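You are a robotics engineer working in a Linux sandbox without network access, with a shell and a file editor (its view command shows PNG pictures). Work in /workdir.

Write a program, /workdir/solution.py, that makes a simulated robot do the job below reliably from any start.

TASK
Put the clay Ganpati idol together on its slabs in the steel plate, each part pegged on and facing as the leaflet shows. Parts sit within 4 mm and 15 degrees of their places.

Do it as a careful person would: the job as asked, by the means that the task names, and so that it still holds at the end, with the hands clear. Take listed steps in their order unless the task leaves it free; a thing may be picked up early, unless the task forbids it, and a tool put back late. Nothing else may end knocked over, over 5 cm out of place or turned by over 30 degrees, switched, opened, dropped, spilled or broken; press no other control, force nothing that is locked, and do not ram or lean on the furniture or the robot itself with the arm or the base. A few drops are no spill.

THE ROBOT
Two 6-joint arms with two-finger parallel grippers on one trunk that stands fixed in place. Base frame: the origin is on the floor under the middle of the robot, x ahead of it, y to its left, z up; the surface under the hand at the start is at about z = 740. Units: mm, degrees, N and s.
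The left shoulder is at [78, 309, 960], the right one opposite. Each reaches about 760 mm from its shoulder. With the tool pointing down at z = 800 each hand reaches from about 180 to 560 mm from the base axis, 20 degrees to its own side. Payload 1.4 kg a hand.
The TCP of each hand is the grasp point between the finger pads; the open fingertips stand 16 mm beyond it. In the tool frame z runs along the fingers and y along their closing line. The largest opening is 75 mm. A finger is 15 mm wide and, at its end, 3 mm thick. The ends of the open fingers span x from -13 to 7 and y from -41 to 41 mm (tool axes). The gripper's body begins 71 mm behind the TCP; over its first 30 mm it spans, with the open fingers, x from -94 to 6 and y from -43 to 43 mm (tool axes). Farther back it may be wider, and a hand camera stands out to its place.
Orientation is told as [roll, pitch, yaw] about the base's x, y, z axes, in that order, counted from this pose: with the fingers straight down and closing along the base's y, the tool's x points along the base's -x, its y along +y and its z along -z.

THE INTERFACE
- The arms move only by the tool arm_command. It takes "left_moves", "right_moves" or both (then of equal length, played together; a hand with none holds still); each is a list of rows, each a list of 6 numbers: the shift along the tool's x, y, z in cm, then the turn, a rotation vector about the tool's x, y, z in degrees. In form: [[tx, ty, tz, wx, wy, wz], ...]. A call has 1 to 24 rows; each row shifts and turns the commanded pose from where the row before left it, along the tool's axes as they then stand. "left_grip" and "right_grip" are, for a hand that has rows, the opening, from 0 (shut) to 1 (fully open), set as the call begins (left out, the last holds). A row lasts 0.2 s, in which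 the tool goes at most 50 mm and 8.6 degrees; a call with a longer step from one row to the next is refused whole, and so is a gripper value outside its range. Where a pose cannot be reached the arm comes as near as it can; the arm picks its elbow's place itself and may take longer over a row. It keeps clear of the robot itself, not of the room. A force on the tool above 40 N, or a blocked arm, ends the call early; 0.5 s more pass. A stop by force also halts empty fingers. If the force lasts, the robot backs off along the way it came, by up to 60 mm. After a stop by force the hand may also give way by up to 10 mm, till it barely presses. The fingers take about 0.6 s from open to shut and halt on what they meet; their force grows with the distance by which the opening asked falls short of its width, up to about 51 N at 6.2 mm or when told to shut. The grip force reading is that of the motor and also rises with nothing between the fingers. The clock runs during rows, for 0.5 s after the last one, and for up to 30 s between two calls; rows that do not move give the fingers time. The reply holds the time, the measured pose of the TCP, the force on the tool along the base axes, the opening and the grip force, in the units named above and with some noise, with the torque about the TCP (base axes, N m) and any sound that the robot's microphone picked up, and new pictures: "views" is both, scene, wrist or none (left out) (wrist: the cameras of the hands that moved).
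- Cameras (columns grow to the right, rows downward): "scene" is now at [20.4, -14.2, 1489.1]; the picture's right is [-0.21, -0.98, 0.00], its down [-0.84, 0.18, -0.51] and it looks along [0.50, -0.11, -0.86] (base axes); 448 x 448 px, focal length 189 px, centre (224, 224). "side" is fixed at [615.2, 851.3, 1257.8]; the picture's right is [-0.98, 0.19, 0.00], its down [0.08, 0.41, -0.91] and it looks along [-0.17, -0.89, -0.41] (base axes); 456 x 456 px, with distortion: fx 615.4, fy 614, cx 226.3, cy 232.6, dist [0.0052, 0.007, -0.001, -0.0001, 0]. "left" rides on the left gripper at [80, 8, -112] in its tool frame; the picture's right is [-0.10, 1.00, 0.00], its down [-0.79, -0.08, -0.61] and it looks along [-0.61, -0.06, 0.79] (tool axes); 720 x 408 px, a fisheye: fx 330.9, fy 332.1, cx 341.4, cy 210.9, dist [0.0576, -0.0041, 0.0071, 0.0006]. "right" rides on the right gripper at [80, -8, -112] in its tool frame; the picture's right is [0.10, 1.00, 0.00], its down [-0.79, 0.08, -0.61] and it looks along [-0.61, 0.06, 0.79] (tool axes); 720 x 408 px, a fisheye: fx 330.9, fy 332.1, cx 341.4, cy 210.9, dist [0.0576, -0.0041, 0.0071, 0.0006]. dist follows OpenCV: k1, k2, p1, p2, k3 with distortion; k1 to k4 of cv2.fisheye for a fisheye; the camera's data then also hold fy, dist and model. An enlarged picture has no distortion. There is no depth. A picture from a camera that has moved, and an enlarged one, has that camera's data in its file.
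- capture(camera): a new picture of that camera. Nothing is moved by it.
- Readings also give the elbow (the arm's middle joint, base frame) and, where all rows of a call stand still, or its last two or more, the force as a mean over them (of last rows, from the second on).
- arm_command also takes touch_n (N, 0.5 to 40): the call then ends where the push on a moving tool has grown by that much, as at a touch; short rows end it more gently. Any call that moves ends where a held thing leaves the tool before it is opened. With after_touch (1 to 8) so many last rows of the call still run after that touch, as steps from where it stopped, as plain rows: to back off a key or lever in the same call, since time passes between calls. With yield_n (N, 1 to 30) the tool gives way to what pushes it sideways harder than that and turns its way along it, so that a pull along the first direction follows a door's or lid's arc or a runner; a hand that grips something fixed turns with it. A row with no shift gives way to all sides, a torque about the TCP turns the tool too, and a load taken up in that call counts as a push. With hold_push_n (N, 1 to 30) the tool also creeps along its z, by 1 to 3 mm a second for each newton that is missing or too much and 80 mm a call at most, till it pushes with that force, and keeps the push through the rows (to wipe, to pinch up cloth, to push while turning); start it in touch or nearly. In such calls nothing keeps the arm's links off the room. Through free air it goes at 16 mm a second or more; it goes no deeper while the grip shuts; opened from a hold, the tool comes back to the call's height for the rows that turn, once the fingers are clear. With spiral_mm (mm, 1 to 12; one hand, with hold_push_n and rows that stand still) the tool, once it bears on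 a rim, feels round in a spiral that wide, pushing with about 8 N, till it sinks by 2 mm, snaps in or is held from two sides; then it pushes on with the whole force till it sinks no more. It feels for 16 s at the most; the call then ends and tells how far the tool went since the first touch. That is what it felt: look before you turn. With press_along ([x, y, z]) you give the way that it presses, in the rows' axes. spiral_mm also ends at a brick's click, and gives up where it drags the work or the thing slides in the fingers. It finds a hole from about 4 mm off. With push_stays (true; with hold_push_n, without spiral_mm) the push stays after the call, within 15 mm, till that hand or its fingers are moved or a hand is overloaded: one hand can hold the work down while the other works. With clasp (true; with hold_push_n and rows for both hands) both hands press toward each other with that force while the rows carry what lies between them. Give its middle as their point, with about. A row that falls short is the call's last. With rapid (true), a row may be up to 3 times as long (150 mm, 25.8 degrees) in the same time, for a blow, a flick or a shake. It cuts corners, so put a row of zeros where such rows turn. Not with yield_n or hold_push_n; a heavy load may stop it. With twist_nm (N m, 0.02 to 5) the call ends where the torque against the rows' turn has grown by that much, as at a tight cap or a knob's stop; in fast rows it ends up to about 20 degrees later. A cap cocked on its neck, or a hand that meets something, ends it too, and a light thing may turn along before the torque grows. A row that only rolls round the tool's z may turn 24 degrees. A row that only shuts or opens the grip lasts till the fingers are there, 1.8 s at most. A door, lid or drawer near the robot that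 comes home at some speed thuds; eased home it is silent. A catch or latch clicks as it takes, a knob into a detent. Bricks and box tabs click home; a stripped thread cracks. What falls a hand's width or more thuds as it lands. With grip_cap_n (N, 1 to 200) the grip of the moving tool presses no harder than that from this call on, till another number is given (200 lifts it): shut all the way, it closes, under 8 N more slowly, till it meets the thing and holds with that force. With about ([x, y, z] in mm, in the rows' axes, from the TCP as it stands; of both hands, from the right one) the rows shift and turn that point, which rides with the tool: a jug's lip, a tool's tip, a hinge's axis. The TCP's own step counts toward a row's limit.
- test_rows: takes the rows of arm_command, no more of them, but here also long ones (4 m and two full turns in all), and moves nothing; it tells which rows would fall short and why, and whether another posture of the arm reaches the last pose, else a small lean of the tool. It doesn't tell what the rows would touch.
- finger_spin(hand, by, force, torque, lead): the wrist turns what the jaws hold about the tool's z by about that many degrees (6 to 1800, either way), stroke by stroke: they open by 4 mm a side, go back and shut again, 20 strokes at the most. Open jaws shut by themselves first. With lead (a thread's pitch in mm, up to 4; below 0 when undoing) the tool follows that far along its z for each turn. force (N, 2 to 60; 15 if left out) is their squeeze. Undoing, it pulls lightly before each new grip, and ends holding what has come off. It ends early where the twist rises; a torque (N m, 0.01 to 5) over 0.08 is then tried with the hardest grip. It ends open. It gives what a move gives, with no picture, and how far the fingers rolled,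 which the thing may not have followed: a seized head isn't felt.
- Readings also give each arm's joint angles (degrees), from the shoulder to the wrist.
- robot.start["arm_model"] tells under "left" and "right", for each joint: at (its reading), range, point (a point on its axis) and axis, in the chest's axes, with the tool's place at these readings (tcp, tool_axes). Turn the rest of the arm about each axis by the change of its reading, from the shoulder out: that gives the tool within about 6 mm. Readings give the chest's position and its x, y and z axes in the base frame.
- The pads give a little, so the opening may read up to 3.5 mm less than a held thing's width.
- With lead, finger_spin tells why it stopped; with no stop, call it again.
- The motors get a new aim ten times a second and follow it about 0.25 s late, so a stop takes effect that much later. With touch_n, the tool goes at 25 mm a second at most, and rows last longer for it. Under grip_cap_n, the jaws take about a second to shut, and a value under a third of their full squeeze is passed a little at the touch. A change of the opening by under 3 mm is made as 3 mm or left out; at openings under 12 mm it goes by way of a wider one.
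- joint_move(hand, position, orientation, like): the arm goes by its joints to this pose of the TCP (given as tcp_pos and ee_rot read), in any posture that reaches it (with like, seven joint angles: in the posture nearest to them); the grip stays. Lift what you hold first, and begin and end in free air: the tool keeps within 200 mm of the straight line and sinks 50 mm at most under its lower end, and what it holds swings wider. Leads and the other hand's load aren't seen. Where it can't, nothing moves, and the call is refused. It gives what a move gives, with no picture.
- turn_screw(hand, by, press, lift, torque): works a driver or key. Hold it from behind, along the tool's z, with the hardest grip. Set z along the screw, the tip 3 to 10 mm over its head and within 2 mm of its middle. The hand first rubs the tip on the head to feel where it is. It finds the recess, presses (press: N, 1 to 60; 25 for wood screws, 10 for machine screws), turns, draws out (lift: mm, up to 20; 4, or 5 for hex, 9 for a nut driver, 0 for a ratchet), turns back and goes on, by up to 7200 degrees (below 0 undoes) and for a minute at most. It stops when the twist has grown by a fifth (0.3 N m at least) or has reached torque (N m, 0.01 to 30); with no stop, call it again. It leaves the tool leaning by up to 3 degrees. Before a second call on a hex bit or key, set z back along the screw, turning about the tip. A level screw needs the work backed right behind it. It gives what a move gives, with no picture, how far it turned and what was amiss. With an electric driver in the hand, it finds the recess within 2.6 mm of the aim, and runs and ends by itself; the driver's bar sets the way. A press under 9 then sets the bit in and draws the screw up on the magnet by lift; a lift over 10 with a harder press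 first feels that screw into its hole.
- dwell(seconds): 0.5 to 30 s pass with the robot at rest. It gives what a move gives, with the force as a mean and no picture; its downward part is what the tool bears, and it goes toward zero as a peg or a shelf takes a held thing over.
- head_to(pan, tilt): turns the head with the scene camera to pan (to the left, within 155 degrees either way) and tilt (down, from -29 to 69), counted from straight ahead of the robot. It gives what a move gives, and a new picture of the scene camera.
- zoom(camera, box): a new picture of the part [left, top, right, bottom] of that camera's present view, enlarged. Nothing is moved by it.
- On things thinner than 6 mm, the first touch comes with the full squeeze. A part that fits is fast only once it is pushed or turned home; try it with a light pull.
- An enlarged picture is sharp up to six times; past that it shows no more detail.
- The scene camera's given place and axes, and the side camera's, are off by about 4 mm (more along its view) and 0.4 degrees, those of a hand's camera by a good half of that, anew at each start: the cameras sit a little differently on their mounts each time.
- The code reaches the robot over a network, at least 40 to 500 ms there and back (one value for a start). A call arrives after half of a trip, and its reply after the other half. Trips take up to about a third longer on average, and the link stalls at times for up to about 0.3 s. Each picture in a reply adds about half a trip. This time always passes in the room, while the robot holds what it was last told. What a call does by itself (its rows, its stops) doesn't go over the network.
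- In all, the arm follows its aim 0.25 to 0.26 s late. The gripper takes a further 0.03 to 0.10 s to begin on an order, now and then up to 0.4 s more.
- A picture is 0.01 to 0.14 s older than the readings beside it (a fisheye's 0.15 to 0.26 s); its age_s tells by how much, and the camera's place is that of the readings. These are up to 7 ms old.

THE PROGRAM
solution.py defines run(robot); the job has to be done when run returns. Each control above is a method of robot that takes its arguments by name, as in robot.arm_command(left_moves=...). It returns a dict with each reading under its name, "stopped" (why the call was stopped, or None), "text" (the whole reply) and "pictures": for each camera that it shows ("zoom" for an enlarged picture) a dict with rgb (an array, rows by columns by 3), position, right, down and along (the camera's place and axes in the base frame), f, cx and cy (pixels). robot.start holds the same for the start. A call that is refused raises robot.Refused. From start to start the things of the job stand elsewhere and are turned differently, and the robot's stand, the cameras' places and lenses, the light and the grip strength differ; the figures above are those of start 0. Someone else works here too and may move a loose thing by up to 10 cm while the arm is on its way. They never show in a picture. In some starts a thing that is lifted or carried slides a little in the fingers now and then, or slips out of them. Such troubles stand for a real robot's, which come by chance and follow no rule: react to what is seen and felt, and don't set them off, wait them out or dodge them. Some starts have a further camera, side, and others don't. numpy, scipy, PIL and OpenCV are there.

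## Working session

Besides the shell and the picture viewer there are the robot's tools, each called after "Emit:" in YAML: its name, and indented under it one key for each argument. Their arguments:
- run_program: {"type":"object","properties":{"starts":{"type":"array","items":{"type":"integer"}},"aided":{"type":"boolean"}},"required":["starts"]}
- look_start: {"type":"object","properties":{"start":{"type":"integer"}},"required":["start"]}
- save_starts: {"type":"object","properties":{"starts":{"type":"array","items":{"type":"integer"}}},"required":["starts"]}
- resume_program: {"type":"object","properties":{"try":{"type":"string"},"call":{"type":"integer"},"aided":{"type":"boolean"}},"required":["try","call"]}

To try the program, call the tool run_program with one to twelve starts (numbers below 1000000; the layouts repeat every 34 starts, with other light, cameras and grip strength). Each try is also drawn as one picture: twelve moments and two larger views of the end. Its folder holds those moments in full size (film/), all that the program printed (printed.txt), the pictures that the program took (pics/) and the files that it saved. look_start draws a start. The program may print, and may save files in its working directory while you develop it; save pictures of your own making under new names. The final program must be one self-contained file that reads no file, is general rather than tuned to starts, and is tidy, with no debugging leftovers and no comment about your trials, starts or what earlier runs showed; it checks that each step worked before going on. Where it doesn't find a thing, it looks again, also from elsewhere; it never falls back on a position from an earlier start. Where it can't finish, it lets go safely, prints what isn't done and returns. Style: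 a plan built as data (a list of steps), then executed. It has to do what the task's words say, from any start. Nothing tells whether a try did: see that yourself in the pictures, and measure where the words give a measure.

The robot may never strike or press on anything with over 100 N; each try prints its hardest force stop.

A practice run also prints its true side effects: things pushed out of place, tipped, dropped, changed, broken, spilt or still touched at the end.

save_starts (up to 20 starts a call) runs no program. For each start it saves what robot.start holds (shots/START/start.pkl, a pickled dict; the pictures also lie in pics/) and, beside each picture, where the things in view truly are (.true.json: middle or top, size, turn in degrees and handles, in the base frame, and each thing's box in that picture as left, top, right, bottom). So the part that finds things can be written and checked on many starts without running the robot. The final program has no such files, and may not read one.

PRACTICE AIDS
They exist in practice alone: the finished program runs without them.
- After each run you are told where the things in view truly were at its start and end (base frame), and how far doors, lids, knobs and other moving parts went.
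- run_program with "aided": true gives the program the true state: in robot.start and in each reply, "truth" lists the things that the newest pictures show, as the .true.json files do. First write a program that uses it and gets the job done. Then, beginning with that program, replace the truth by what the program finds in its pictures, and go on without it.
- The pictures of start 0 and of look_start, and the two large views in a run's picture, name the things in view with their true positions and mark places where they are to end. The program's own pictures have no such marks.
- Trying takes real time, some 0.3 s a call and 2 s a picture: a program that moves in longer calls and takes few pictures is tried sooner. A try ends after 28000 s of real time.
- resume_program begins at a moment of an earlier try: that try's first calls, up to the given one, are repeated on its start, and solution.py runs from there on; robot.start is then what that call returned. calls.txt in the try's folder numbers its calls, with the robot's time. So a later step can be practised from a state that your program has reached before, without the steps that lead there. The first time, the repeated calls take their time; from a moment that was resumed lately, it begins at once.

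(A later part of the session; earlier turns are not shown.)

```bash
cd /workdir && cat src/44_outlines.py src/46_fit.py src/48_survey.py
```

```text
# ======================================================================== clay and its outlines in a picture

LAYERS = ((4, 12), (12, 12), (12, 16), (16, 16), (16, 24), (24, 24), (24, 24), (24, 24), (24, 24), (24, 16), (16, 12),
          (12, 12), (12, 5))


@functools.cache
def filters():
    numbers = np.frombuffer(lzma.decompress(base64.b85decode(''.join(WEIGHTS.split()))), np.int8) / np.float32(64)
    pieces = np.split(numbers, np.cumsum([n for ins, outs in LAYERS for n in (9 * ins * outs, outs)]))
    return [(w.reshape(3, len(b), -1), b[:, None, None]) for w, b in zip(pieces[:-1:2], pieces[1::2])]


def clay_maps(rgb):
    """A small U-Net's five maps: clay, and outlines of clay or pegs that face right, down, left and up."""
    def layer(x):
        weights, bias = next(stack)
        rows, stride = x.shape[1], x.shape[2] + 2
        flat = np.pad(x, ((0, 0), (1, 2), (1, 1))).reshape(len(x), -1)
        taps = np.concatenate([flat[:, k:k + (rows + 2) * stride] for k in range(3)])
        y = sum(weights[k] @ taps[:, k * stride:(k + rows) * stride] for k in range(3))
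        return y.reshape(-1, rows, stride)[..., :-2] + bias

    def bent(x, layers=1):
        for _ in range(layers):
            x = layer(x)
            x = np.maximum(x, x / 10)
        return x

    def halve(x):
        return (x[:, ::2, ::2] + x[:, 1::2, ::2] + x[:, ::2, 1::2] + x[:, 1::2, 1::2]) / 4

    stack, (height, width) = iter(filters()), rgb.shape[:2]
    r, g, b = np.log(np.pad(np.moveaxis(rgb, 2, 0), ((0, 0), (0, -height % 16), (0, -width % 16)), 'edge')
                     + np.float32(12))
    light = (r + g + b) / 3
    levels = [bent(np.stack([1.5 * (light - 4.6), 3 * (r - b) - 1, 4 * (r + b - 2 * g),
                             8 * (light - cv2.GaussianBlur(light, (0, 0), 3))]), 2)]
    for layers in (2, 2, 1, 1):
        levels.append(bent(halve(levels[-1]), layers))
    x = levels.pop()
    while levels:
        x = bent(levels.pop() + x.repeat(2, 1).repeat(2, 2))
    return np.moveaxis(expit(layer(x))[:, :height, :width], 0, 2)


def facings(ways):
    """How much directions in a picture face right, down, left and up."""
    ways = unit(ways)
    return np.maximum(np.concatenate([ways, -ways], -1), 0)


def sample(image, uv):
    """A picture's values at pixels (m, n, 2); nothing beyond its edges."""
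    return cv2.remap(image, (uv - 0.5).astype(np.float32), None, cv2.INTER_LINEAR)


def nearest_edges(view, uv, across, reach):
    """For outline pixels with their normals (pixels a mm): how far out (mm) the like edge lies, and its strength."""
    fine = 0.5 / norm(across).mean()
    out = np.arange(-np.ceil(2.5 * reach / fine) - 2, np.ceil(2.5 * reach / fine) + 3) * fine
    answer = np.einsum('ijk,ik->ij', sample(view.edges, uv[:, None] + across[:, None] * out[:, None]), facings(across))
    answer = ndimage.gaussian_filter1d(answer, 1.2)
    before, here, after = answer[:, :-2], answer[:, 1:-1], answer[:, 2:]
    worth = (here >= before) * (here > after) * np.sqrt(here) * np.exp(-0.5 * (out[1:-1] / reach) ** 2)
    best = np.arange(len(uv)), worth.argmax(1)
    between_samples = (before - after)[best] / np.minimum((before - 2 * here + after)[best], -1e-6) / 2
    return (out[1:-1][best[1]] + fine * np.clip(between_samples, -0.5, 0.5),
            np.clip(here[best] * 2.5 - 0.15, 0, 1) * (worth[best] > 0.01))
# ======================================================================== fitting solids to pictures

class Play:
    """An unknown small motion in a chain of poses: turns (degrees) and shifts (mm), each with its spread."""

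    def __init__(self, turns, shifts):
        self.spread = np.r_[np.broadcast_to(turns, 3), np.broadcast_to(shifts, 3)] + 1e-3
        self.x = np.zeros(6)


def loosely(T, pivot, turns, shifts):
    """The chain of a pose that has play about a point."""
    return pose(p=pivot), Play(turns, shifts), shifted(T, -np.asarray(pivot))


def resolve(chain):
    """The pose at a chain's end, and its plays with their frames."""
    T, plays = np.eye(4), []
    for link in chain:
        if isinstance(link, Play):
            plays.append((link, T @ pose(p=link.x[3:])))
            link = nudge(link.x)
        T = T @ link
    return T, plays


def end_of(chain):
    return resolve(chain)[0]


class Shot:
    """A picture, the chain that moves its camera, things to fit (name: solid, chain) and bodies that only hide them."""

    def __init__(self, view, camera, things, blockers=()):
        self.maps, self.picture = view.maps, view
        self.camera, self.things, self.blockers = camera or (view.T,), things, [*blockers, *view.hidden_by]
        self.rims, self.matches = {}, {}

    @property
    def view(self):
        return self.picture.at(end_of(self.camera))

    def trace(self, spacing):
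        """Finds the things' outlines that should show, in their own axes."""
        view, self.rims = self.view, {}
        bodies = {name: Body(solid, end_of(chain)) for name, (solid, chain) in self.things.items()}
        for name, body in bodies.items():
            if view.shows(view.project(body.centre), -1.3 * body.solid.radius * view.scale(body.centre)):
                points, normals = body.rim(view.eye, [*bodies.values(), *self.blockers], spacing, view)
                if len(points) > 3:
                    self.rims[name] = apply(inv(body.T), points), normals @ body.T[:3, :3]

    def traced(self, name):
        """A thing's outline as it stands now: points, normals, their pixels, and the normals in pixels."""
        view, T = self.view, end_of(self.things[name][1])
        points, normals = apply(T, self.rims[name][0]), self.rims[name][1] @ T[:3, :3].T
        uv = view.project(points)
        return points, normals, uv, view.project(points + normals) - uv


def fit(shots, reaches=(3, 2, 1.3, 0.9), spacing=1.2):
    """Moves all plays till the outlines lie on the pictures' edges, which are sought within each reach in turn."""
    chains = [chain for shot in shots for chain in (shot.camera, *(chain for _, chain in shot.things.values()))]
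    plays = list(dict.fromkeys(link for chain in chains for link in chain if isinstance(link, Play)))
    columns = {play: slice(6 * k, 6 * k + 6) for k, play in enumerate(plays)}
    stiffness = np.concatenate([play.spread for play in plays]) ** -2
    for k, reach in enumerate(reaches):
        slopes, misses, weights = [np.zeros((0, len(stiffness)))], [[]], [[]]
        for shot in shots:
            if k % 2 == 0:
                shot.trace(spacing)
            shot.matches = {}
            for name in shot.rims:
                points, normals, uv, across = shot.traced(name)
                miss, strength = nearest_edges(shot.picture, uv, across, reach)
                slope = np.zeros((len(points), len(stiffness)))
                for sign, chain in ((1, shot.things[name][1]), (-1, shot.camera)):
                    for play, F in resolve(chain)[1]:
                        lever = np.radians(np.cross(points - F[:3, 3], normals))
                        slope[:, columns[play]] += sign * np.c_[lever @ F[:3, :3], normals @ F[:3, :3]]
                agrees = np.minimum(2 * strength, 1) * np.exp(-(miss / 0.9) ** 4)
                shot.matches[name] = spacing * np.array([agrees.sum(), len(points)])
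                slopes.append(slope)
                misses.append(miss)
                weights.append(strength * spacing / (1 + spacing * strength.sum() / 250))
        J, miss, weight = map(np.concatenate, (slopes, misses, weights))
        x, step = np.concatenate([play.x for play in plays]), np.zeros(len(stiffness))
        for scale in np.array([0.8, 0.5, 0.35]) * reach:
            weighted = J.T * (weight / 4 / (scale ** 2 + (miss - J @ step) ** 2))
            step = np.linalg.solve(weighted @ J + np.diag(stiffness), weighted @ miss - stiffness * x)
        for play in plays:
            play.x = play.x + step[columns[play]]


def agreement(shots, name):
    """The share of a thing's outline that the pictures bear out, and the length of outline that they should show."""
    found, length = sum((shot.matches.get(name, 0) for shot in shots), np.zeros(2))
    return found / max(length, 1), length


def slide(shots, play, reach):
    """Tries shifts of a play up to reach (mm along each axis) and keeps the one that suits the pictures best."""
    fine = max(np.max(reach) / 6, 1.0)
    shifts = np.stack(np.meshgrid(*(fine * np.arange(-n, n + 1) for n in np.rint(np.broadcast_to(reach, 3) / fine))), -1)
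    shifts = shifts.reshape(-1, 3)
    worth = -3 * norm(shifts / np.maximum(reach, 1)) ** 2
    for shot in shots:
        shot.trace(3.0)
        blurred = None
        for name in shot.rims:
            moved = [F for link, F in resolve(shot.things[name][1])[1] if link is play]
            seen_from = [F for link, F in resolve(shot.camera)[1] if link is play]
            if len(moved) != len(seen_from):
                points, _, _, across = shot.traced(name)
                if blurred is None:
                    blur = 0.55 * fine * norm(across).mean()
                    blurred = np.sqrt(cv2.GaussianBlur(shot.picture.edges, (0, 0), blur) * np.hypot(1, blur / 1.5))
                by = shifts @ (moved[0] if moved else -seen_from[0])[:3, :3].T
                worth += 3 * np.einsum('ijk,jk->i', sample(blurred, shot.view.project(points + by[:, None])),
                                       facings(across))
    play.x[3:] += shifts[worth.argmax()]


# ======================================================================== searching a picture for a solid

CELLS = 13


@functools.cache
def silhouettes(solid):
    """A solid seen from all sides: its axes in the camera's, and its outline's points, normals, length and area."""
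    sides = np.arange(190) + 0.5
    axes, points, normals, lengths, areas = [], [], [], [], []
    spacing = solid.radius / 16
    for way in bearing(137.508 * sides, np.degrees(np.arcsin(2 * sides / len(sides) - 1))):
        R = frame(way, Z)
        rim, facing = solid.rim(solid.centre - 500 * way, spacing)
        rim = (rim - solid.centre) @ R
        rim = rim[:, :2] * 500 / (500 + rim[:, 2:])
        chosen = np.linspace(0, len(rim) - 1, 40).astype(int)
        axes.append(R.T)
        points.append(rim[chosen])
        normals.append((facing[chosen] @ R)[:, :2])
        lengths.append(len(rim) * spacing)
        areas.append(len(np.unique(np.rint(solid.points @ R[:, :2] / 1.2) @ [1, 1009])) * 1.44)
    rolls = rot(Z, np.arange(0, 360, 15))
    flat = np.swapaxes(rolls[:, None, :2, :2], -1, -2)
    return ((rolls[:, None] @ axes).reshape(-1, 3, 3), np.float32(points @ flat).reshape(-1, 40, 2),
            np.float32(normals @ flat).reshape(-1, 40, 2), np.tile(lengths, len(rolls)), np.tile(areas, len(rolls)))


def likenesses(solid, view, scale, region, areas):
    """How well the solid's outlines of an area within two bounds suit a region: worth, axes and best pixel of each."""
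    axes, points, normals, lengths, area = silhouettes(solid)
    wanted = (area > areas[0]) & (area < areas[1])
    if not wanted.any():
        return np.zeros(0), axes[:0], np.zeros((0, 2))
    cell, side = solid.radius / CELLS, 2 * CELLS + 3
    size = tuple(np.rint(np.array(region.shape[::-1]) / scale / cell).astype(int))
    near = cv2.dilate(np.uint8(region), None, iterations=int(2 * scale) + 1)
    edges = cv2.resize(view.edges * near[..., None], size, interpolation=cv2.INTER_AREA)
    edges = np.sqrt(np.minimum(cv2.GaussianBlur(edges, (0, 0), 0.7) * cell * scale * 0.8, 1))
    inside = cv2.resize(np.float32(region), size, interpolation=cv2.INTER_AREA)
    fill = cv2.GaussianBlur(inside, (0, 0), CELLS / 2, borderType=cv2.BORDER_CONSTANT)
    rows, columns = np.nonzero(fill > 0.72 * fill.max())
    windows = np.lib.stride_tricks.sliding_window_view(np.pad(edges, [(CELLS + 1,) * 2] * 2 + [(0, 0)]), (side,) * 2, (0, 1))
    u, v = np.moveaxis(np.rint(points[wanted] / cell).astype(int) + CELLS + 1, -1, 0)
    channel = np.where(normals[wanted] > 0, [0, 1], [2, 3])
    probes = sparse.csr_matrix((abs(normals[wanted]).ravel(), (channel * side ** 2 + (v * side + u)[..., None]).ravel(),
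                                80 * np.arange(len(u) + 1)), (len(u), 4 * side ** 2))
    answers = probes @ np.ascontiguousarray(windows[rows, columns].reshape(len(rows), -1).T) / 40
    best = answers.argmax(1)
    return ((answers.max(1) - 0.3) * lengths[wanted], view.T[:3, :3] @ axes[wanted],
            (np.c_[columns[best], rows[best]] + 0.5) * region.shape[::-1] / size)
# ======================================================================== what stands on the table

BOARD = TABLE + 12


@dataclass(eq=False)
class Box:
    T: np.ndarray
    half: np.ndarray

    @property
    def centre(self):
        return self.T[:3, 3]

    @property
    def radius(self):
        return norm(self.half)

    @classmethod
    def standing(cls, centre, size, yaw, top):
        return cls(pose(rot(Z, yaw), (*centre, top - 100)), np.array([size[0] / 2, size[1] / 2, 100]))

    def distance(self, points):
        return block((points - self.T[:3, 3]) @ self.T[:3, :3], 0, self.half)


def level_at(boards, points):
    """The height of the table, or of the last of the boards, under points."""
    level = np.full(np.shape(points)[:-1], TABLE)
    for board in boards:
        level[board.distance(points * np.array([1, 1, 0]) + Z * TABLE) < 0] = board.centre[2] + board.half[2]
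    return level


def blobs(mask, least):
    """The connected pieces of a mask that have so many pixels at least, the largest first."""
    _, labels, stats, _ = cv2.connectedComponentsWithStats(np.uint8(mask))
    sizes = stats[:, cv2.CC_STAT_AREA]
    return (labels == k for k in np.argsort(-sizes) if k and sizes[k] >= least)


def pixels_of(mask):
    return np.argwhere(mask)[:, ::-1] + 0.5


def grown(mask, pixels):
    """A mask widened, or narrowed by a negative number."""
    disc = cv2.getStructuringElement(cv2.MORPH_ELLIPSE, (2 * int(abs(pixels) + 0.5) + 1,) * 2)
    return (cv2.dilate if pixels > 0 else cv2.erode)(np.uint8(mask), disc) > 0


def marked(view, uv):
    mask = np.zeros(view.rgb.shape[:2], bool)
    mask[tuple(uv[view.shows(uv, 0)].astype(int).T[::-1])] = True
    return mask


def silhouette(body, view, margin=0.0):
    mask, scale = marked(view, view.project(apply(body.T, body.solid.points))), view.scale(body.centre)
    return grown(grown(mask, (margin + 1) * scale), -scale) if mask.any() else mask


def mosaic(tiles, whole, low, high):
    """Enlarged pictures from one eye, matched in brightness to the whole one, as one that looks straight down."""
    eye, scale = whole.eye, 1.2
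    size = np.int32(scale * np.subtract(high, low))
    plan = View(np.zeros((*size, 3), np.uint8), pose(frame(-Z, -Y), eye), scale * (eye[2] - TABLE),
                scale * (np.array(high) - eye[:2])[::-1])
    total, weights = np.zeros((*size, 3), np.float32), np.full((*size, 1), 1e-6, np.float32)
    for tile in tiles:
        height, width = tile.rgb.shape[:2]
        uv = np.dstack(np.meshgrid(np.linspace(20, width - 20, 25), np.linspace(20, height - 20, 25)))
        gain = np.median((sample(whole.rgb, whole.project(eye + 500 * tile.rays(uv))) + 1.0) / (sample(tile.rgb, uv) + 1.0),
                         (0, 1))
        weight = plan.repaint(tile, np.float32(np.outer(np.hanning(height), np.hanning(width)) ** 2))[..., None]
        total += plan.repaint(tile) * np.float32(gain) * weight
        weights += weight
    total /= weights
    plan.rgb = np.uint8(np.minimum(total * (165 / np.percentile(total[::8, ::8].mean(2), 70)), 255))
    return plan


def find_base(plan):
    """The slabs' pose: they are the largest oblong of clay. Its height tells by how much the camera's is off."""
    found = []
    for blob in itertools.islice(blobs(grown(grown(plan.clay > 0.5, 8), -8), 15000), 4):
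        centre, size, yaw = cv2.minAreaRect(np.float32(plan.on_level(pixels_of(blob), TABLE + 15)[:, :2]))
        if 140 < min(size) and max(size) < 260:
            close = plan.facing(np.array([*centre, TABLE]), 170, 1.3)
            for half_turn in (0, 180):
                T = pose(rot(Z, yaw + half_turn + 90 * (size[0] < size[1])), (*centre, TABLE))
                chain = loosely(T, T[:3, 3], (0, 0, 8), (15, 15, 7))
                shots = [Shot(close, (), {SLABS: (SLABS.solid, chain)})]
                slide(shots, chain[1], (20, 20, 0))
                fit(shots, (6, 5, 4, 3, 2, 1.5), 2.5)
                found.append((agreement(shots, SLABS)[0], end_of(chain)))
                log('base', found[-1][0], found[-1][1][:3, 3])  # dev
    share, T = max(found, key=lambda entry: entry[0], default=(0, None))
    return T if share > 0.3 else None


def find_furniture(plan, base):
    """The boards, and boxes round what else is in the way: pegs and post on the boards, cloth, pots, the leaflet."""
    def footprint(mask, level):
        return cv2.minAreaRect(np.float32(plan.on_level(pixels_of(mask), level)[:, :2]))

    r, g, b = np.moveaxis(np.log(cv2.GaussianBlur(plan.rgb, (0, 0), 1) + np.float32(8)), 2, 0)
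    clay = grown(plan.clay > 0.5, 3)
    plate = cv2.circle(np.zeros(clay.shape, np.uint8), np.int32(plan.project(base[:3, 3] + 12 * Z)), 190, 1, -1) > 0
    ground = np.median((r - g)[plan.rgb.any(2) & (r > 4.6)])
    ruddy = grown(grown((r - g > ground + 0.2) & ~plate, -2), 2)
    boards, others, on_board = [], [], np.zeros(clay.shape, np.uint8)
    for blob in blobs(grown(grown(ruddy, 5), -5), 1500):
        centre, size, yaw = footprint(blob, BOARD - 4)
        if min(size) > 120 and blob.sum() > 0.7 * 1.44 * size[0] * size[1] and np.median((g - b)[blob]) > 0.12:
            boards.append(Box.standing(centre, size, yaw, BOARD))
            cv2.fillConvexPoly(on_board, cv2.convexHull(np.int32(pixels_of(blob))), 1)
        elif min(size) > 35 and centre[0] > base[0, 3] - 200:
            others.append(Box.standing(*footprint(blob, TABLE + 10), TABLE + 55))
    tan = grown(on_board, -3) & ~clay & (g - b > 0.25) & (g > np.median(g[on_board > 0]) + 0.2) & ~ruddy
    for blob in blobs(tan, 15):
        points = plan.on_level(pixels_of(blob), BOARD)[:, :2]
        away = unit(points.mean(0) - plan.eye[:2])
        foot = points[points @ away < (points @ away).min() + 6].mean(0)
        tall = blob.sum() > 250
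        others.append(Box.standing(foot + 10 * away * tall, (26, 26) if tall else (6, 6), np.degrees(np.arctan2(*base[1::-1, 0])),
                                   BOARD + (84 if tall else 12)))
    ink = cv2.morphologyEx(g, cv2.MORPH_BLACKHAT, np.ones((7, 7), np.uint8)) > 0.1
    ink &= ~(plate | grown(clay | ruddy | (on_board > 0) | ~plan.rgb.any(2), 7))
    return boards, [*others, find_leaflet(plan.on_level(pixels_of(ink), TABLE), base)]


def find_leaflet(ink, base):
    """A box behind the leaflet, which leans back: its foot is a long line of ink with bare table before it."""
    found = []
    for yaw in np.arange(-24, 24, 0.5):
        T = base @ pose(rot(Z, yaw))
        cells = np.histogram2d(*apply(inv(T), ink).T[:2], (np.arange(-320, 324, 4), np.arange(110, 330, 2)))[0] > 0
        line = (cells[:, :-1] | cells[:, 1:]).sum(0)
        for k in range(12, 75):
            found.append((line[k] - 2 * line[k - 12:k - 5].mean(), T @ pose(p=(0, 111 + 2 * k, 0)), cells[:, k - 1:k + 20]))
    _, T, cells = max(found, key=lambda entry: entry[0])
    inked = np.convolve(np.minimum(cells.sum(1), 3) - 0.5, np.ones(104), 'valid')
    return Box(T @ pose(rot(X, -34), (4 * inked.argmax() - 112, -8, 0)) @ pose(p=(0, 100, 130)), np.array([228, 100, 200]))
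```

```bash
cd /workdir && cat src/49_recognise.py src/50_pegs.py src/52_room.py
```

```text
# ======================================================================== telling the loose parts and how they lie

class Piece(Body):
    """A part at a pose. share is how much of its outline the pictures bore out; sure tells that close ones did."""

    def __init__(self, kind, T, share=0.0, worth=0.0):
        super().__init__(kind.solid, T)
        self.kind, self.share, self.worth, self.sure = kind, share, worth, False


def set_down(kind, T, boards, way=-Z):
    """The pose moved along a way until the part rests on the table or a board."""
    points, way = apply(T, kind.solid.points[::7]), way / -way[2]
    drop = points[:, 2].min() - TABLE - 6
    for _ in range(2):
        drop = (points[:, 2] - level_at(boards, points + drop * way)).min()
    return shifted(T, drop * way)


def stood_up(R):
    return rot(np.cross(R[:, 2], Z), angle(R[:, 2], Z)) @ R


def unexplained(view, known):
    """The map of clay without what known bodies cover."""
    clay = view.clay.copy()
    for body in known:
        clay[silhouette(body, view, 1.5)] = 0
    return clay


def suggestions(view, region, kinds, boards, whole):
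    """Pieces whose outline suits a region of a picture that faces it, or a part of it; the likeliest first."""
    pieces = []
    for kind in kinds:
        level = BOARD - 6 + (-kind.low[2] if kind is HALO else 0.5 * kind.solid.radius)
        scale = view.scale(view.on_level(view.c, level))
        areas = region.sum() / scale ** 2 * np.array((0.7, 1.45) if whole else (0.15, 3))
        worth, axes, uv = likenesses(kind.solid, view, scale, region, areas)
        tilts = angle(axes[:, :, 2], Z)
        for pool, count in ((tilts < 17, 2), (tilts >= 17, 4)):
            for _ in range(count if kind.alike < ROUND else count // 2):
                if pool.any():
                    k = np.flatnonzero(pool)[worth[pool].argmax()]
                    R, centre = stood_up(axes[k]) if tilts[k] < 17 else axes[k], view.on_level(uv[k], level)
                    T = set_down(kind, pose(R, centre - R @ kind.solid.centre), boards, centre - view.eye)
                    pieces.append(Piece(kind, T, worth=worth[k] * (1.15 if tilts[k] < 17 else 1)))
                    like = angle(axes[:, :, 2], R[:, 2]) < 30
                    pool &= ~(like & ((angle(axes[:, :, 0], R[:, 0]) < 30) | (kind.alike == ROUND)))
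    return sorted(pieces, key=lambda piece: -piece.worth)[:14 if whole else 24]


def tested(pieces, views, known):
    """The pieces fitted to pictures from one side or more, the one that explains them best first."""
    gains = [unexplained(view, known) - 2 * (1 - view.clay) * view.rgb.any(2) for view in views]
    results = []
    for piece in pieces:
        upright, alone = piece.T[2, 2] > 0.999, len(views) == 1
        chain = loosely(piece.T, piece.centre, (1.5, 1.5, 15) if upright else 15, (6, 6, 1.5 if alone else 3))
        shots = [Shot(view, () if alone else loosely(view.T, piece.centre, 0, 0.8), {piece: (piece.solid, chain)}, known)
                 for view in views]
        fit(shots, np.maximum(piece.radius / np.array([9, 13, 20, 40]), [2.5, 2, 1.3, 1]), max(1.2, piece.radius / 28))
        share, length = agreement(shots, piece)
        result = Piece(piece.kind, end_of(chain), share, (share - 1) * length)
        for shot, gain in zip(shots, gains):
            scale = shot.picture.scale(pieces[0].centre)
            result.worth += gain[silhouette(result, shot.view)].sum() / scale ** 2 / 12
            if piece in shot.rims:
                outline = grown(marked(shot.view, shot.traced(piece)[2]), max(1.1, piece.radius / 28) * scale)
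                result.worth += norm(shot.view.edges[outline]).sum() / scale / 2
        result.worth -= len(views) * (piece.kind is not TRUNK) * min(angle(result.T[:3, 2], Z) / 3, 14)
        results.append(result)
    return sorted(results, key=lambda piece: -piece.worth)


def recognise(view, wanted, known, boards, possible):
    """Finds loose parts of the wanted kinds in a picture, apart from known bodies, where possible(piece) holds."""
    wanted, known, found = list(wanted), list(known), []
    for whole, least in ((True, 0.72), (False, 0.6), (False, 0.45)):
        options = []
        for blob in blobs(grown(grown(unexplained(view, known) > 0.5, -2), 2), 60) if wanted else ():
            uv = pixels_of(blob)
            centre = view.on_level((uv.min(0) + uv.max(0)) / 2, BOARD + 10)
            size = norm(uv.max(0) - uv.min(0)) / 2 / view.scale(centre)
            if 7 < size < 240 and possible(centre):
                close = view.facing(centre, size + 25, 1.6)
                region = close.repaint(view, np.uint8(blob)) > 0
                likely = tested(suggestions(close, region, dict.fromkeys(wanted), boards, whole), [close], known)
                options.append([piece for piece in likely if piece.worth > 0.75 * likely[0].worth or not whole])
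        while options := [rest for option in options if (rest := [piece for piece in option if piece.kind in wanted])]:
            best = options.pop(int(np.argmax([option[0].share for option in options])))[0]
            if best.share > least and best.worth > 0:
                wanted.remove(best.kind)
                known.append(front_kept(best, X - Z / 4))
                found.append(best)
    return found


def identify(piece, views, known, boards):
    """The piece as close pictures from several sides show it, whichever way it was thought to lie."""
    centre = piece.centre
    views = [view.facing(centre, 1.15 * piece.radius + 22, np.clip(90 / piece.radius, 1.4, 2.6)) for view in views]
    pieces = [piece]
    for view in views:
        near = np.zeros(view.clay.shape, np.uint8)
        cv2.circle(near, np.int32(view.c), int((piece.radius + 10) * view.scale(centre)), 1, -1)
        region = (unexplained(view, known) > 0.5) & (near > 0)
        if region.sum() > 100:
            pieces += suggestions(view, region, [piece.kind], boards, False)
    best = tested(pieces, views, known)[0]
    count = 1 if piece.kind.alike > 1 else 2 if best.share > 0.87 else 10
    axes = [R @ rot(Z, 360 * k / count) for R in (best.T[:3, :3], frame(Z, best.T[:3, 0])) for k in range(count)]
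    pieces = [Piece(best.kind, pose(R, best.centre - R @ best.solid.centre)) for R in axes]
    return front_kept(tested(pieces, views, known)[0], piece.T[:3, 1])


def front_kept(piece, back):
    """The halo has the same outline from both sides; of the two poses this gives that whose back points a given way."""
    if piece.kind is HALO and piece.T[:3, 1] @ back < 0:
        piece.T = piece.T @ pose(rot(Z, 180))
    return piece
# ======================================================================== pegs and self-calibration

BASE_PEGS = np.array([[56.3, 43, 32], [-56.3, 43, 32], [13.05, 53, 32], [-13.05, 53, 32], [0, 9.7, 32],
                      [52.2, -26.35, 32], [-52.2, -26.35, 32], [40.3, -72.6, 18.3]])


def peg_spots(view, scale):
    """Middles of the tan spots of a peg's size that stand out from plain clay."""
    area = 45 * scale ** 2
    rgb = cv2.GaussianBlur(view.rgb.astype(np.float32), (0, 0), 0.8) + 10
    warm = np.log(rgb[..., 0] / rgb[..., 2])
    coarse = np.clip(warm * 100 + 100, 0, 255).astype(np.uint8)
    warm -= (cv2.medianBlur(coarse, min(int(np.sqrt(area) * 3.5) | 1, 255)).astype(np.float32) - 99.5) / 100
    labels, _ = ndimage.label(warm > 0.25)
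    spots = []
    for label, box in enumerate(ndimage.find_objects(labels), 1):
        if not 0.2 * area < (labels[box] == label).sum() < 2.5 * area:
            continue
        box = tuple(slice(max(0, s.start - 5), s.stop + 5) for s in box)
        spot, values = labels[box] == label, warm[box]
        away = ndimage.distance_transform_cdt(~spot, 'taxicab')
        ring = values[(away > 3) & (away <= 5)]
        peak = np.percentile(values[spot], 70)
        if not ring.size or peak < 0.35 or np.percentile(abs(ring), 85) > 0.12:
            continue
        ground = np.median(ring)
        v, u = ndimage.center_of_mass(np.clip((values - ground) / (peak - ground) * 2.5 - 0.5, 0, 1) * (away <= 2))
        spots.append([u + box[1].start + 0.5, v + box[0].start + 0.5])
    return np.reshape(spots, (-1, 2))


def match_base_pegs(view, base, reach):
    """Which of the base's pegs show where, if they lie within reach (mm) of their expected places."""
    scale = view.scale(base[:3, 3])
    spots, expected = peg_spots(view, scale), view.project(apply(base, BASE_PEGS))
    design = np.c_[expected, np.ones(len(expected))]
    best, best_score = None, 4
    for anchor, spot in itertools.product(expected[[4, 5, 6, 0, 1]], spots):
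        if norm(spot - anchor) > reach * scale:
            continue
        guess = expected + spot - anchor
        for tolerance in (9, 6, 4):
            gaps = norm(guess[:, None] - spots)
            nearest, found = gaps.argmin(1), gaps.min(1) < tolerance * scale
            if found.sum() < 5:
                break
            guess = design @ np.linalg.lstsq(design[found], spots[nearest[found]], rcond=None)[0]
        else:
            score = found.sum() - gaps.min(1)[found].mean() / scale / 4
            if score > best_score and len(set(nearest[found])) == found.sum():
                best, best_score = (np.flatnonzero(found), spots[nearest[found]]), score
    return best


@dataclass
class Sighting:
    """Base pegs in one picture. posture is the arm's joint angles before its zeros are added."""
    view: View
    posture: np.ndarray
    pegs: np.ndarray
    pixels: np.ndarray


def calibrate(sightings, models, base):
    """Fits the arms' errors and the base's place to all sightings; gives that place and each sighting's miss."""
    def unpack(x):
        for k, hand in enumerate(HANDS):
            models[hand].set(x[3 + 15 * k:18 + 15 * k])
        return shifted(base @ pose(rot(Z, x[2])), (x[0], x[1], 0))

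    def misses(x):
        pegs = apply(unpack(x), BASE_PEGS)
        cameras = {hand: iter(models[hand].tool(postures[hand] + models[hand].zeros) @ models[hand].mount)
                   for hand in HANDS}
        return [(s.view.at(next(cameras[s.view.hand])).project(pegs[s.pegs]) - s.pixels) / s.view.scale(base[:3, 3])
                for s in sightings]

    def residuals(x):
        r = np.concatenate(misses(x)).ravel() / 0.6
        return np.r_[r / (1 + (r / 2) ** 2) ** 0.25, x / spread]

    postures = {hand: np.reshape([s.posture for s in sightings if s.view.hand == hand], (-1, 6)) for hand in HANDS}
    spread = np.r_[8, 8, 2, ArmModel.SPREAD, ArmModel.SPREAD]
    x = least_squares(residuals, np.r_[0, 0, 0, *(models[hand].errors for hand in HANDS)], x_scale=spread, ftol=1e-4,
                      max_nfev=20).x
    return unpack(x), np.array([np.median(norm(m)) for m in misses(x)])

# ======================================================================== keeping clear of things

ROOMY = 16.0
UPPER_ARM = np.linspace([0, 0, 60, 50], [0, 0, 264, 50], 5)
FOREARM = np.linspace([20, 0, 50, 45], [245, 0, 60, 45], 6)
WRIST_MOTORS = np.array([[-44, 0, -215, 42], [-95, 0, -195, 45.0]])
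TABLE_TOP = Box.standing((600, 0), (1200, 3000), 0, TABLE)
WALL = Box(pose(p=(500, -950, 1000)), np.array([1000, 200, 1000]))


def robot_body(p):
    """What the robot keeps its hands out of: its trunk, its shoulders and its head."""
    p = mirror(p, Y)
    return union(block(p, (0, 0, 551), (163, 430, 302)), limb(p, (60, 300, 700, 50), (60, 300, 900, 50)),
                 block(p, (0, 0, 1200), (110, 150, 400)))


@dataclass(eq=False)
class Balls:
    """An obstacle made of balls (x, y, z, radius)."""
    balls: np.ndarray

    def __post_init__(self):
        self.centre = self.balls[:, :3].mean(0)
        self.radius = (norm(self.balls[:, :3] - self.centre) + self.balls[:, 3]).max()

    def distance(self, points):
        return (cdist(points, self.balls[:, :3]) - self.balls[:, 3]).min(1)


def thinned(points, count):
    return points[np.random.default_rng(0).permutation(len(points))[:count]]


@functools.cache
def balls_round(solid, slack, growth=0.0):
    """A few balls that cover a solid. They stand out by slack, and by more with the distance from its origin."""
    cells = thinned(np.argwhere(solid.grid < -0.4), 60000)
    centres, depth = solid.low + cells * solid.step, -solid.grid[tuple(cells.T)]
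    ridge = depth > ndimage.maximum_filter(-solid.grid, 3)[tuple(cells.T)] - 0.7 * solid.step
    balls = thinned(np.c_[centres, depth + slack + growth * norm(centres)][ridge], 2000)
    skin = thinned(solid.points, 6000)
    covers = np.array([norm(skin - ball[:3]) < ball[3] for ball in balls])
    gains, left, chosen = covers.sum(1), np.ones(len(skin), bool), []
    while gains.max() > 2:
        chosen.append(gains.argmax())
        gains -= covers[:, left & covers[chosen[-1]]].sum(1)
        left &= ~covers[chosen[-1]]
    return balls[chosen]


def carried(T, balls):
    centres = balls[..., :3] @ np.swapaxes(T[..., :3, :3], -1, -2) + T[..., None, :3, 3]
    return np.concatenate([centres, np.broadcast_to(balls[..., 3:], (*centres.shape[:-1], 1))], -1)


def finger_balls(gap, fine=True):
    """The fingers in the tool's axes, for one opening or for many."""
    finger = balls_round(FINGER.solid, 0.4 if fine else 5, 0.05) + np.multiply.outer(gap, [[0, 0.5, 0, 0]])
    return np.concatenate([finger, finger * [1, -1, 1, 1]], -2)


def wrist_balls(fine=True):
    return np.r_[balls_round(WRIST.solid, 3 if fine else 10), WRIST_MOTORS]


def link_balls(links):
    return np.concatenate([carried(links[1], UPPER_ARM), carried(links[2], FOREARM)], -2)


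def hand_bodies(tool, gap):
    finger = pose(p=(0, gap / 2, 0))
    return [Body(WRIST.solid, tool), Body(FINGER.solid, tool @ finger),
            Body(FINGER.solid, tool @ np.diag([1.0, -1, 1, 1]) @ finger)]


def clearance(obstacles, balls, most=ROOMY):
    """The least gap between obstacles and each set of balls (..., n, 4), up to a most."""
    centres, radii = np.ascontiguousarray(balls[..., :3]).reshape(-1, 3), balls[..., 3].ravel()
    gaps = np.full(len(radii), float(most))
    low, high = (centres - radii[:, None]).min(0, initial=1e4), (centres + radii[:, None]).max(0, initial=-1e4)
    for obstacle in obstacles:
        if norm(np.clip(obstacle.centre, low, high) - obstacle.centre) < obstacle.radius + most:
            near = np.flatnonzero(norm(centres - obstacle.centre) - radii < obstacle.radius + most)
            gaps[near] = np.minimum(gaps[near], obstacle.distance(centres[near]) - radii[near])
    return gaps.reshape(balls.shape[:-1]).min(-1)


class Room:
    """What is known of the things on the table."""

    def __init__(self, base, boards, furniture):
        self.boards, self.furniture, self.loose, self.seated = boards, furniture, [], {'slabs': Piece(SLABS, base)}

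    @property
    def base(self):
        return self.seated['slabs'].T

    @property
    def levels(self):
        """What a part may lie on."""
        return self.boards + [Box(self.base @ pose(p=(0, y, 0)), np.array(half))
                              for y, half in ((-5, (98, 83, 15)), (7.4, (83, 58, 27)))]

    @property
    def rim(self):
        """The steel plate's rim."""
        return Balls(carried(self.base, np.c_[141 * bearing(np.arange(0, 360, 4), 0) + 7 * Z, np.full(90, 10)]))

    def pieces(self, *without):
        return [piece for piece in (*self.seated.values(), *self.loose) if piece not in without]

    def obstacles(self, *without):
        """The ground counts as a little lower than it is, since a fingertip may touch it."""
        ground = [Box(shifted(box.T, -1.5 * Z), box.half) for box in (TABLE_TOP, *self.boards)]
        return [WALL, self.rim, *ground, *self.furniture,
                *(piece if piece.sure or piece.radius > 35 else Balls(np.array([[*piece.centre, piece.radius + 2]]))
                  for piece in self.pieces(*without))]

    def on_table(self, points):
        """Whether a part may lie at points."""
        ahead = points[..., 0] - self.base[0, 3]
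        return (ahead > -240) & (ahead < 360) & (abs(points[..., 1] + 100) < 680) & (self.furniture[-1].distance(points) > -10)

    def move(self, by):
        for thing in (*self.boards, *self.furniture, *self.pieces()):
            thing.T = by @ thing.T

    def seat(self, step):
        """Where a part belongs: on its peg as that stands, square to the slabs unless its own peg is square."""
        bearer = self.seated[step.on].T if step.on in self.seated else self.seat(STEPS[step.on])
        axes = (bearer if step.kind is TRUNK else self.base)[:3, :3] @ rot(Z, step.yaw)
        return pose(axes, apply(bearer, step.peg) - axes @ step.kind.hole)

    def free_spots(self, piece, keep_off):
        """Level places on the table or a board with room for a part and a hand, well spread."""
        grid = np.stack(np.meshgrid(np.arange(-150, 100, 12) + self.base[0, 3], np.arange(-600, 400, 12), TABLE), -1)
        spots, radius = grid.reshape(-1, 3), min(piece.radius, 45)
        levels = level_at(self.boards, spots[:, None] + (radius + 6) * bearing(np.arange(0, 360, 45), 0))
        spots = np.c_[spots[:, :2], levels[:, 0]][np.ptp(levels, axis=1) == 0]
        spots = spots[norm(spots - self.base[:3, 3]) > 160 + radius]
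        probes = np.c_[spots + 10 * Z, np.full(len(spots), radius)][:, None]
        gaps = clearance([*self.furniture, *self.pieces(piece), *keep_off], probes, 45) - abs(spots[:, 1] + 50) / 100
        chosen = []
        while len(chosen) < 14 and gaps.max(initial=0) > 12:
            chosen.append(spots[gaps.argmax()])
            gaps[norm(spots - chosen[-1]) < 60] = 0
        return np.reshape(chosen, (-1, 3))


def joint_line(a, b):
    return np.linspace(a, b, int(norm((b - a) * [1.2, 1.2, 1, 0.6, 0.5, 0.3]) / 1.6) + 2)[1:]


def find_path(start, goal, free, hints, tries=250):
    """The corners of a way through free joint angles, found by two trees that grow toward each other."""
    def grow(tree, target):
        branch = min(tree, key=lambda branch: norm(branch[-1] - target))
        line = joint_line(branch[-1], target)
        reached = np.argmin(np.r_[free(line), False])
        if reached == len(line) or reached > 4:
            tree.append([*branch, line[-1] if reached == len(line) else line[reached - 3]])
        return reached == len(line)

    trees = [[[start]], [[goal]]]
    if grow(trees[0], goal):
        return [start, goal]
    for tree, targets in zip(trees, hints):
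        for target in targets:
            grow(tree, target)
    for k in range(tries):
        mine, other = trees[k % 2], trees[1 - k % 2]
        if k > 1:
            grow(mine, np.clip(start + RANDOM.random() * (goal - start) + RANDOM.normal(0, 12 + k / 5, 6), *LIMITS.T))
        if grow(other, mine[-1][-1]):
            corners = trees[0][-1] + trees[1][-1][-2::-1]
            path = [start]
            while len(corners) > 1:
                corners = corners[next(n for n in range(len(corners) - 1, 0, -1)
                                       if n == 1 or free(joint_line(corners[0], corners[n])).all()):]
                path.append(corners[0])
            return path
    return None
```

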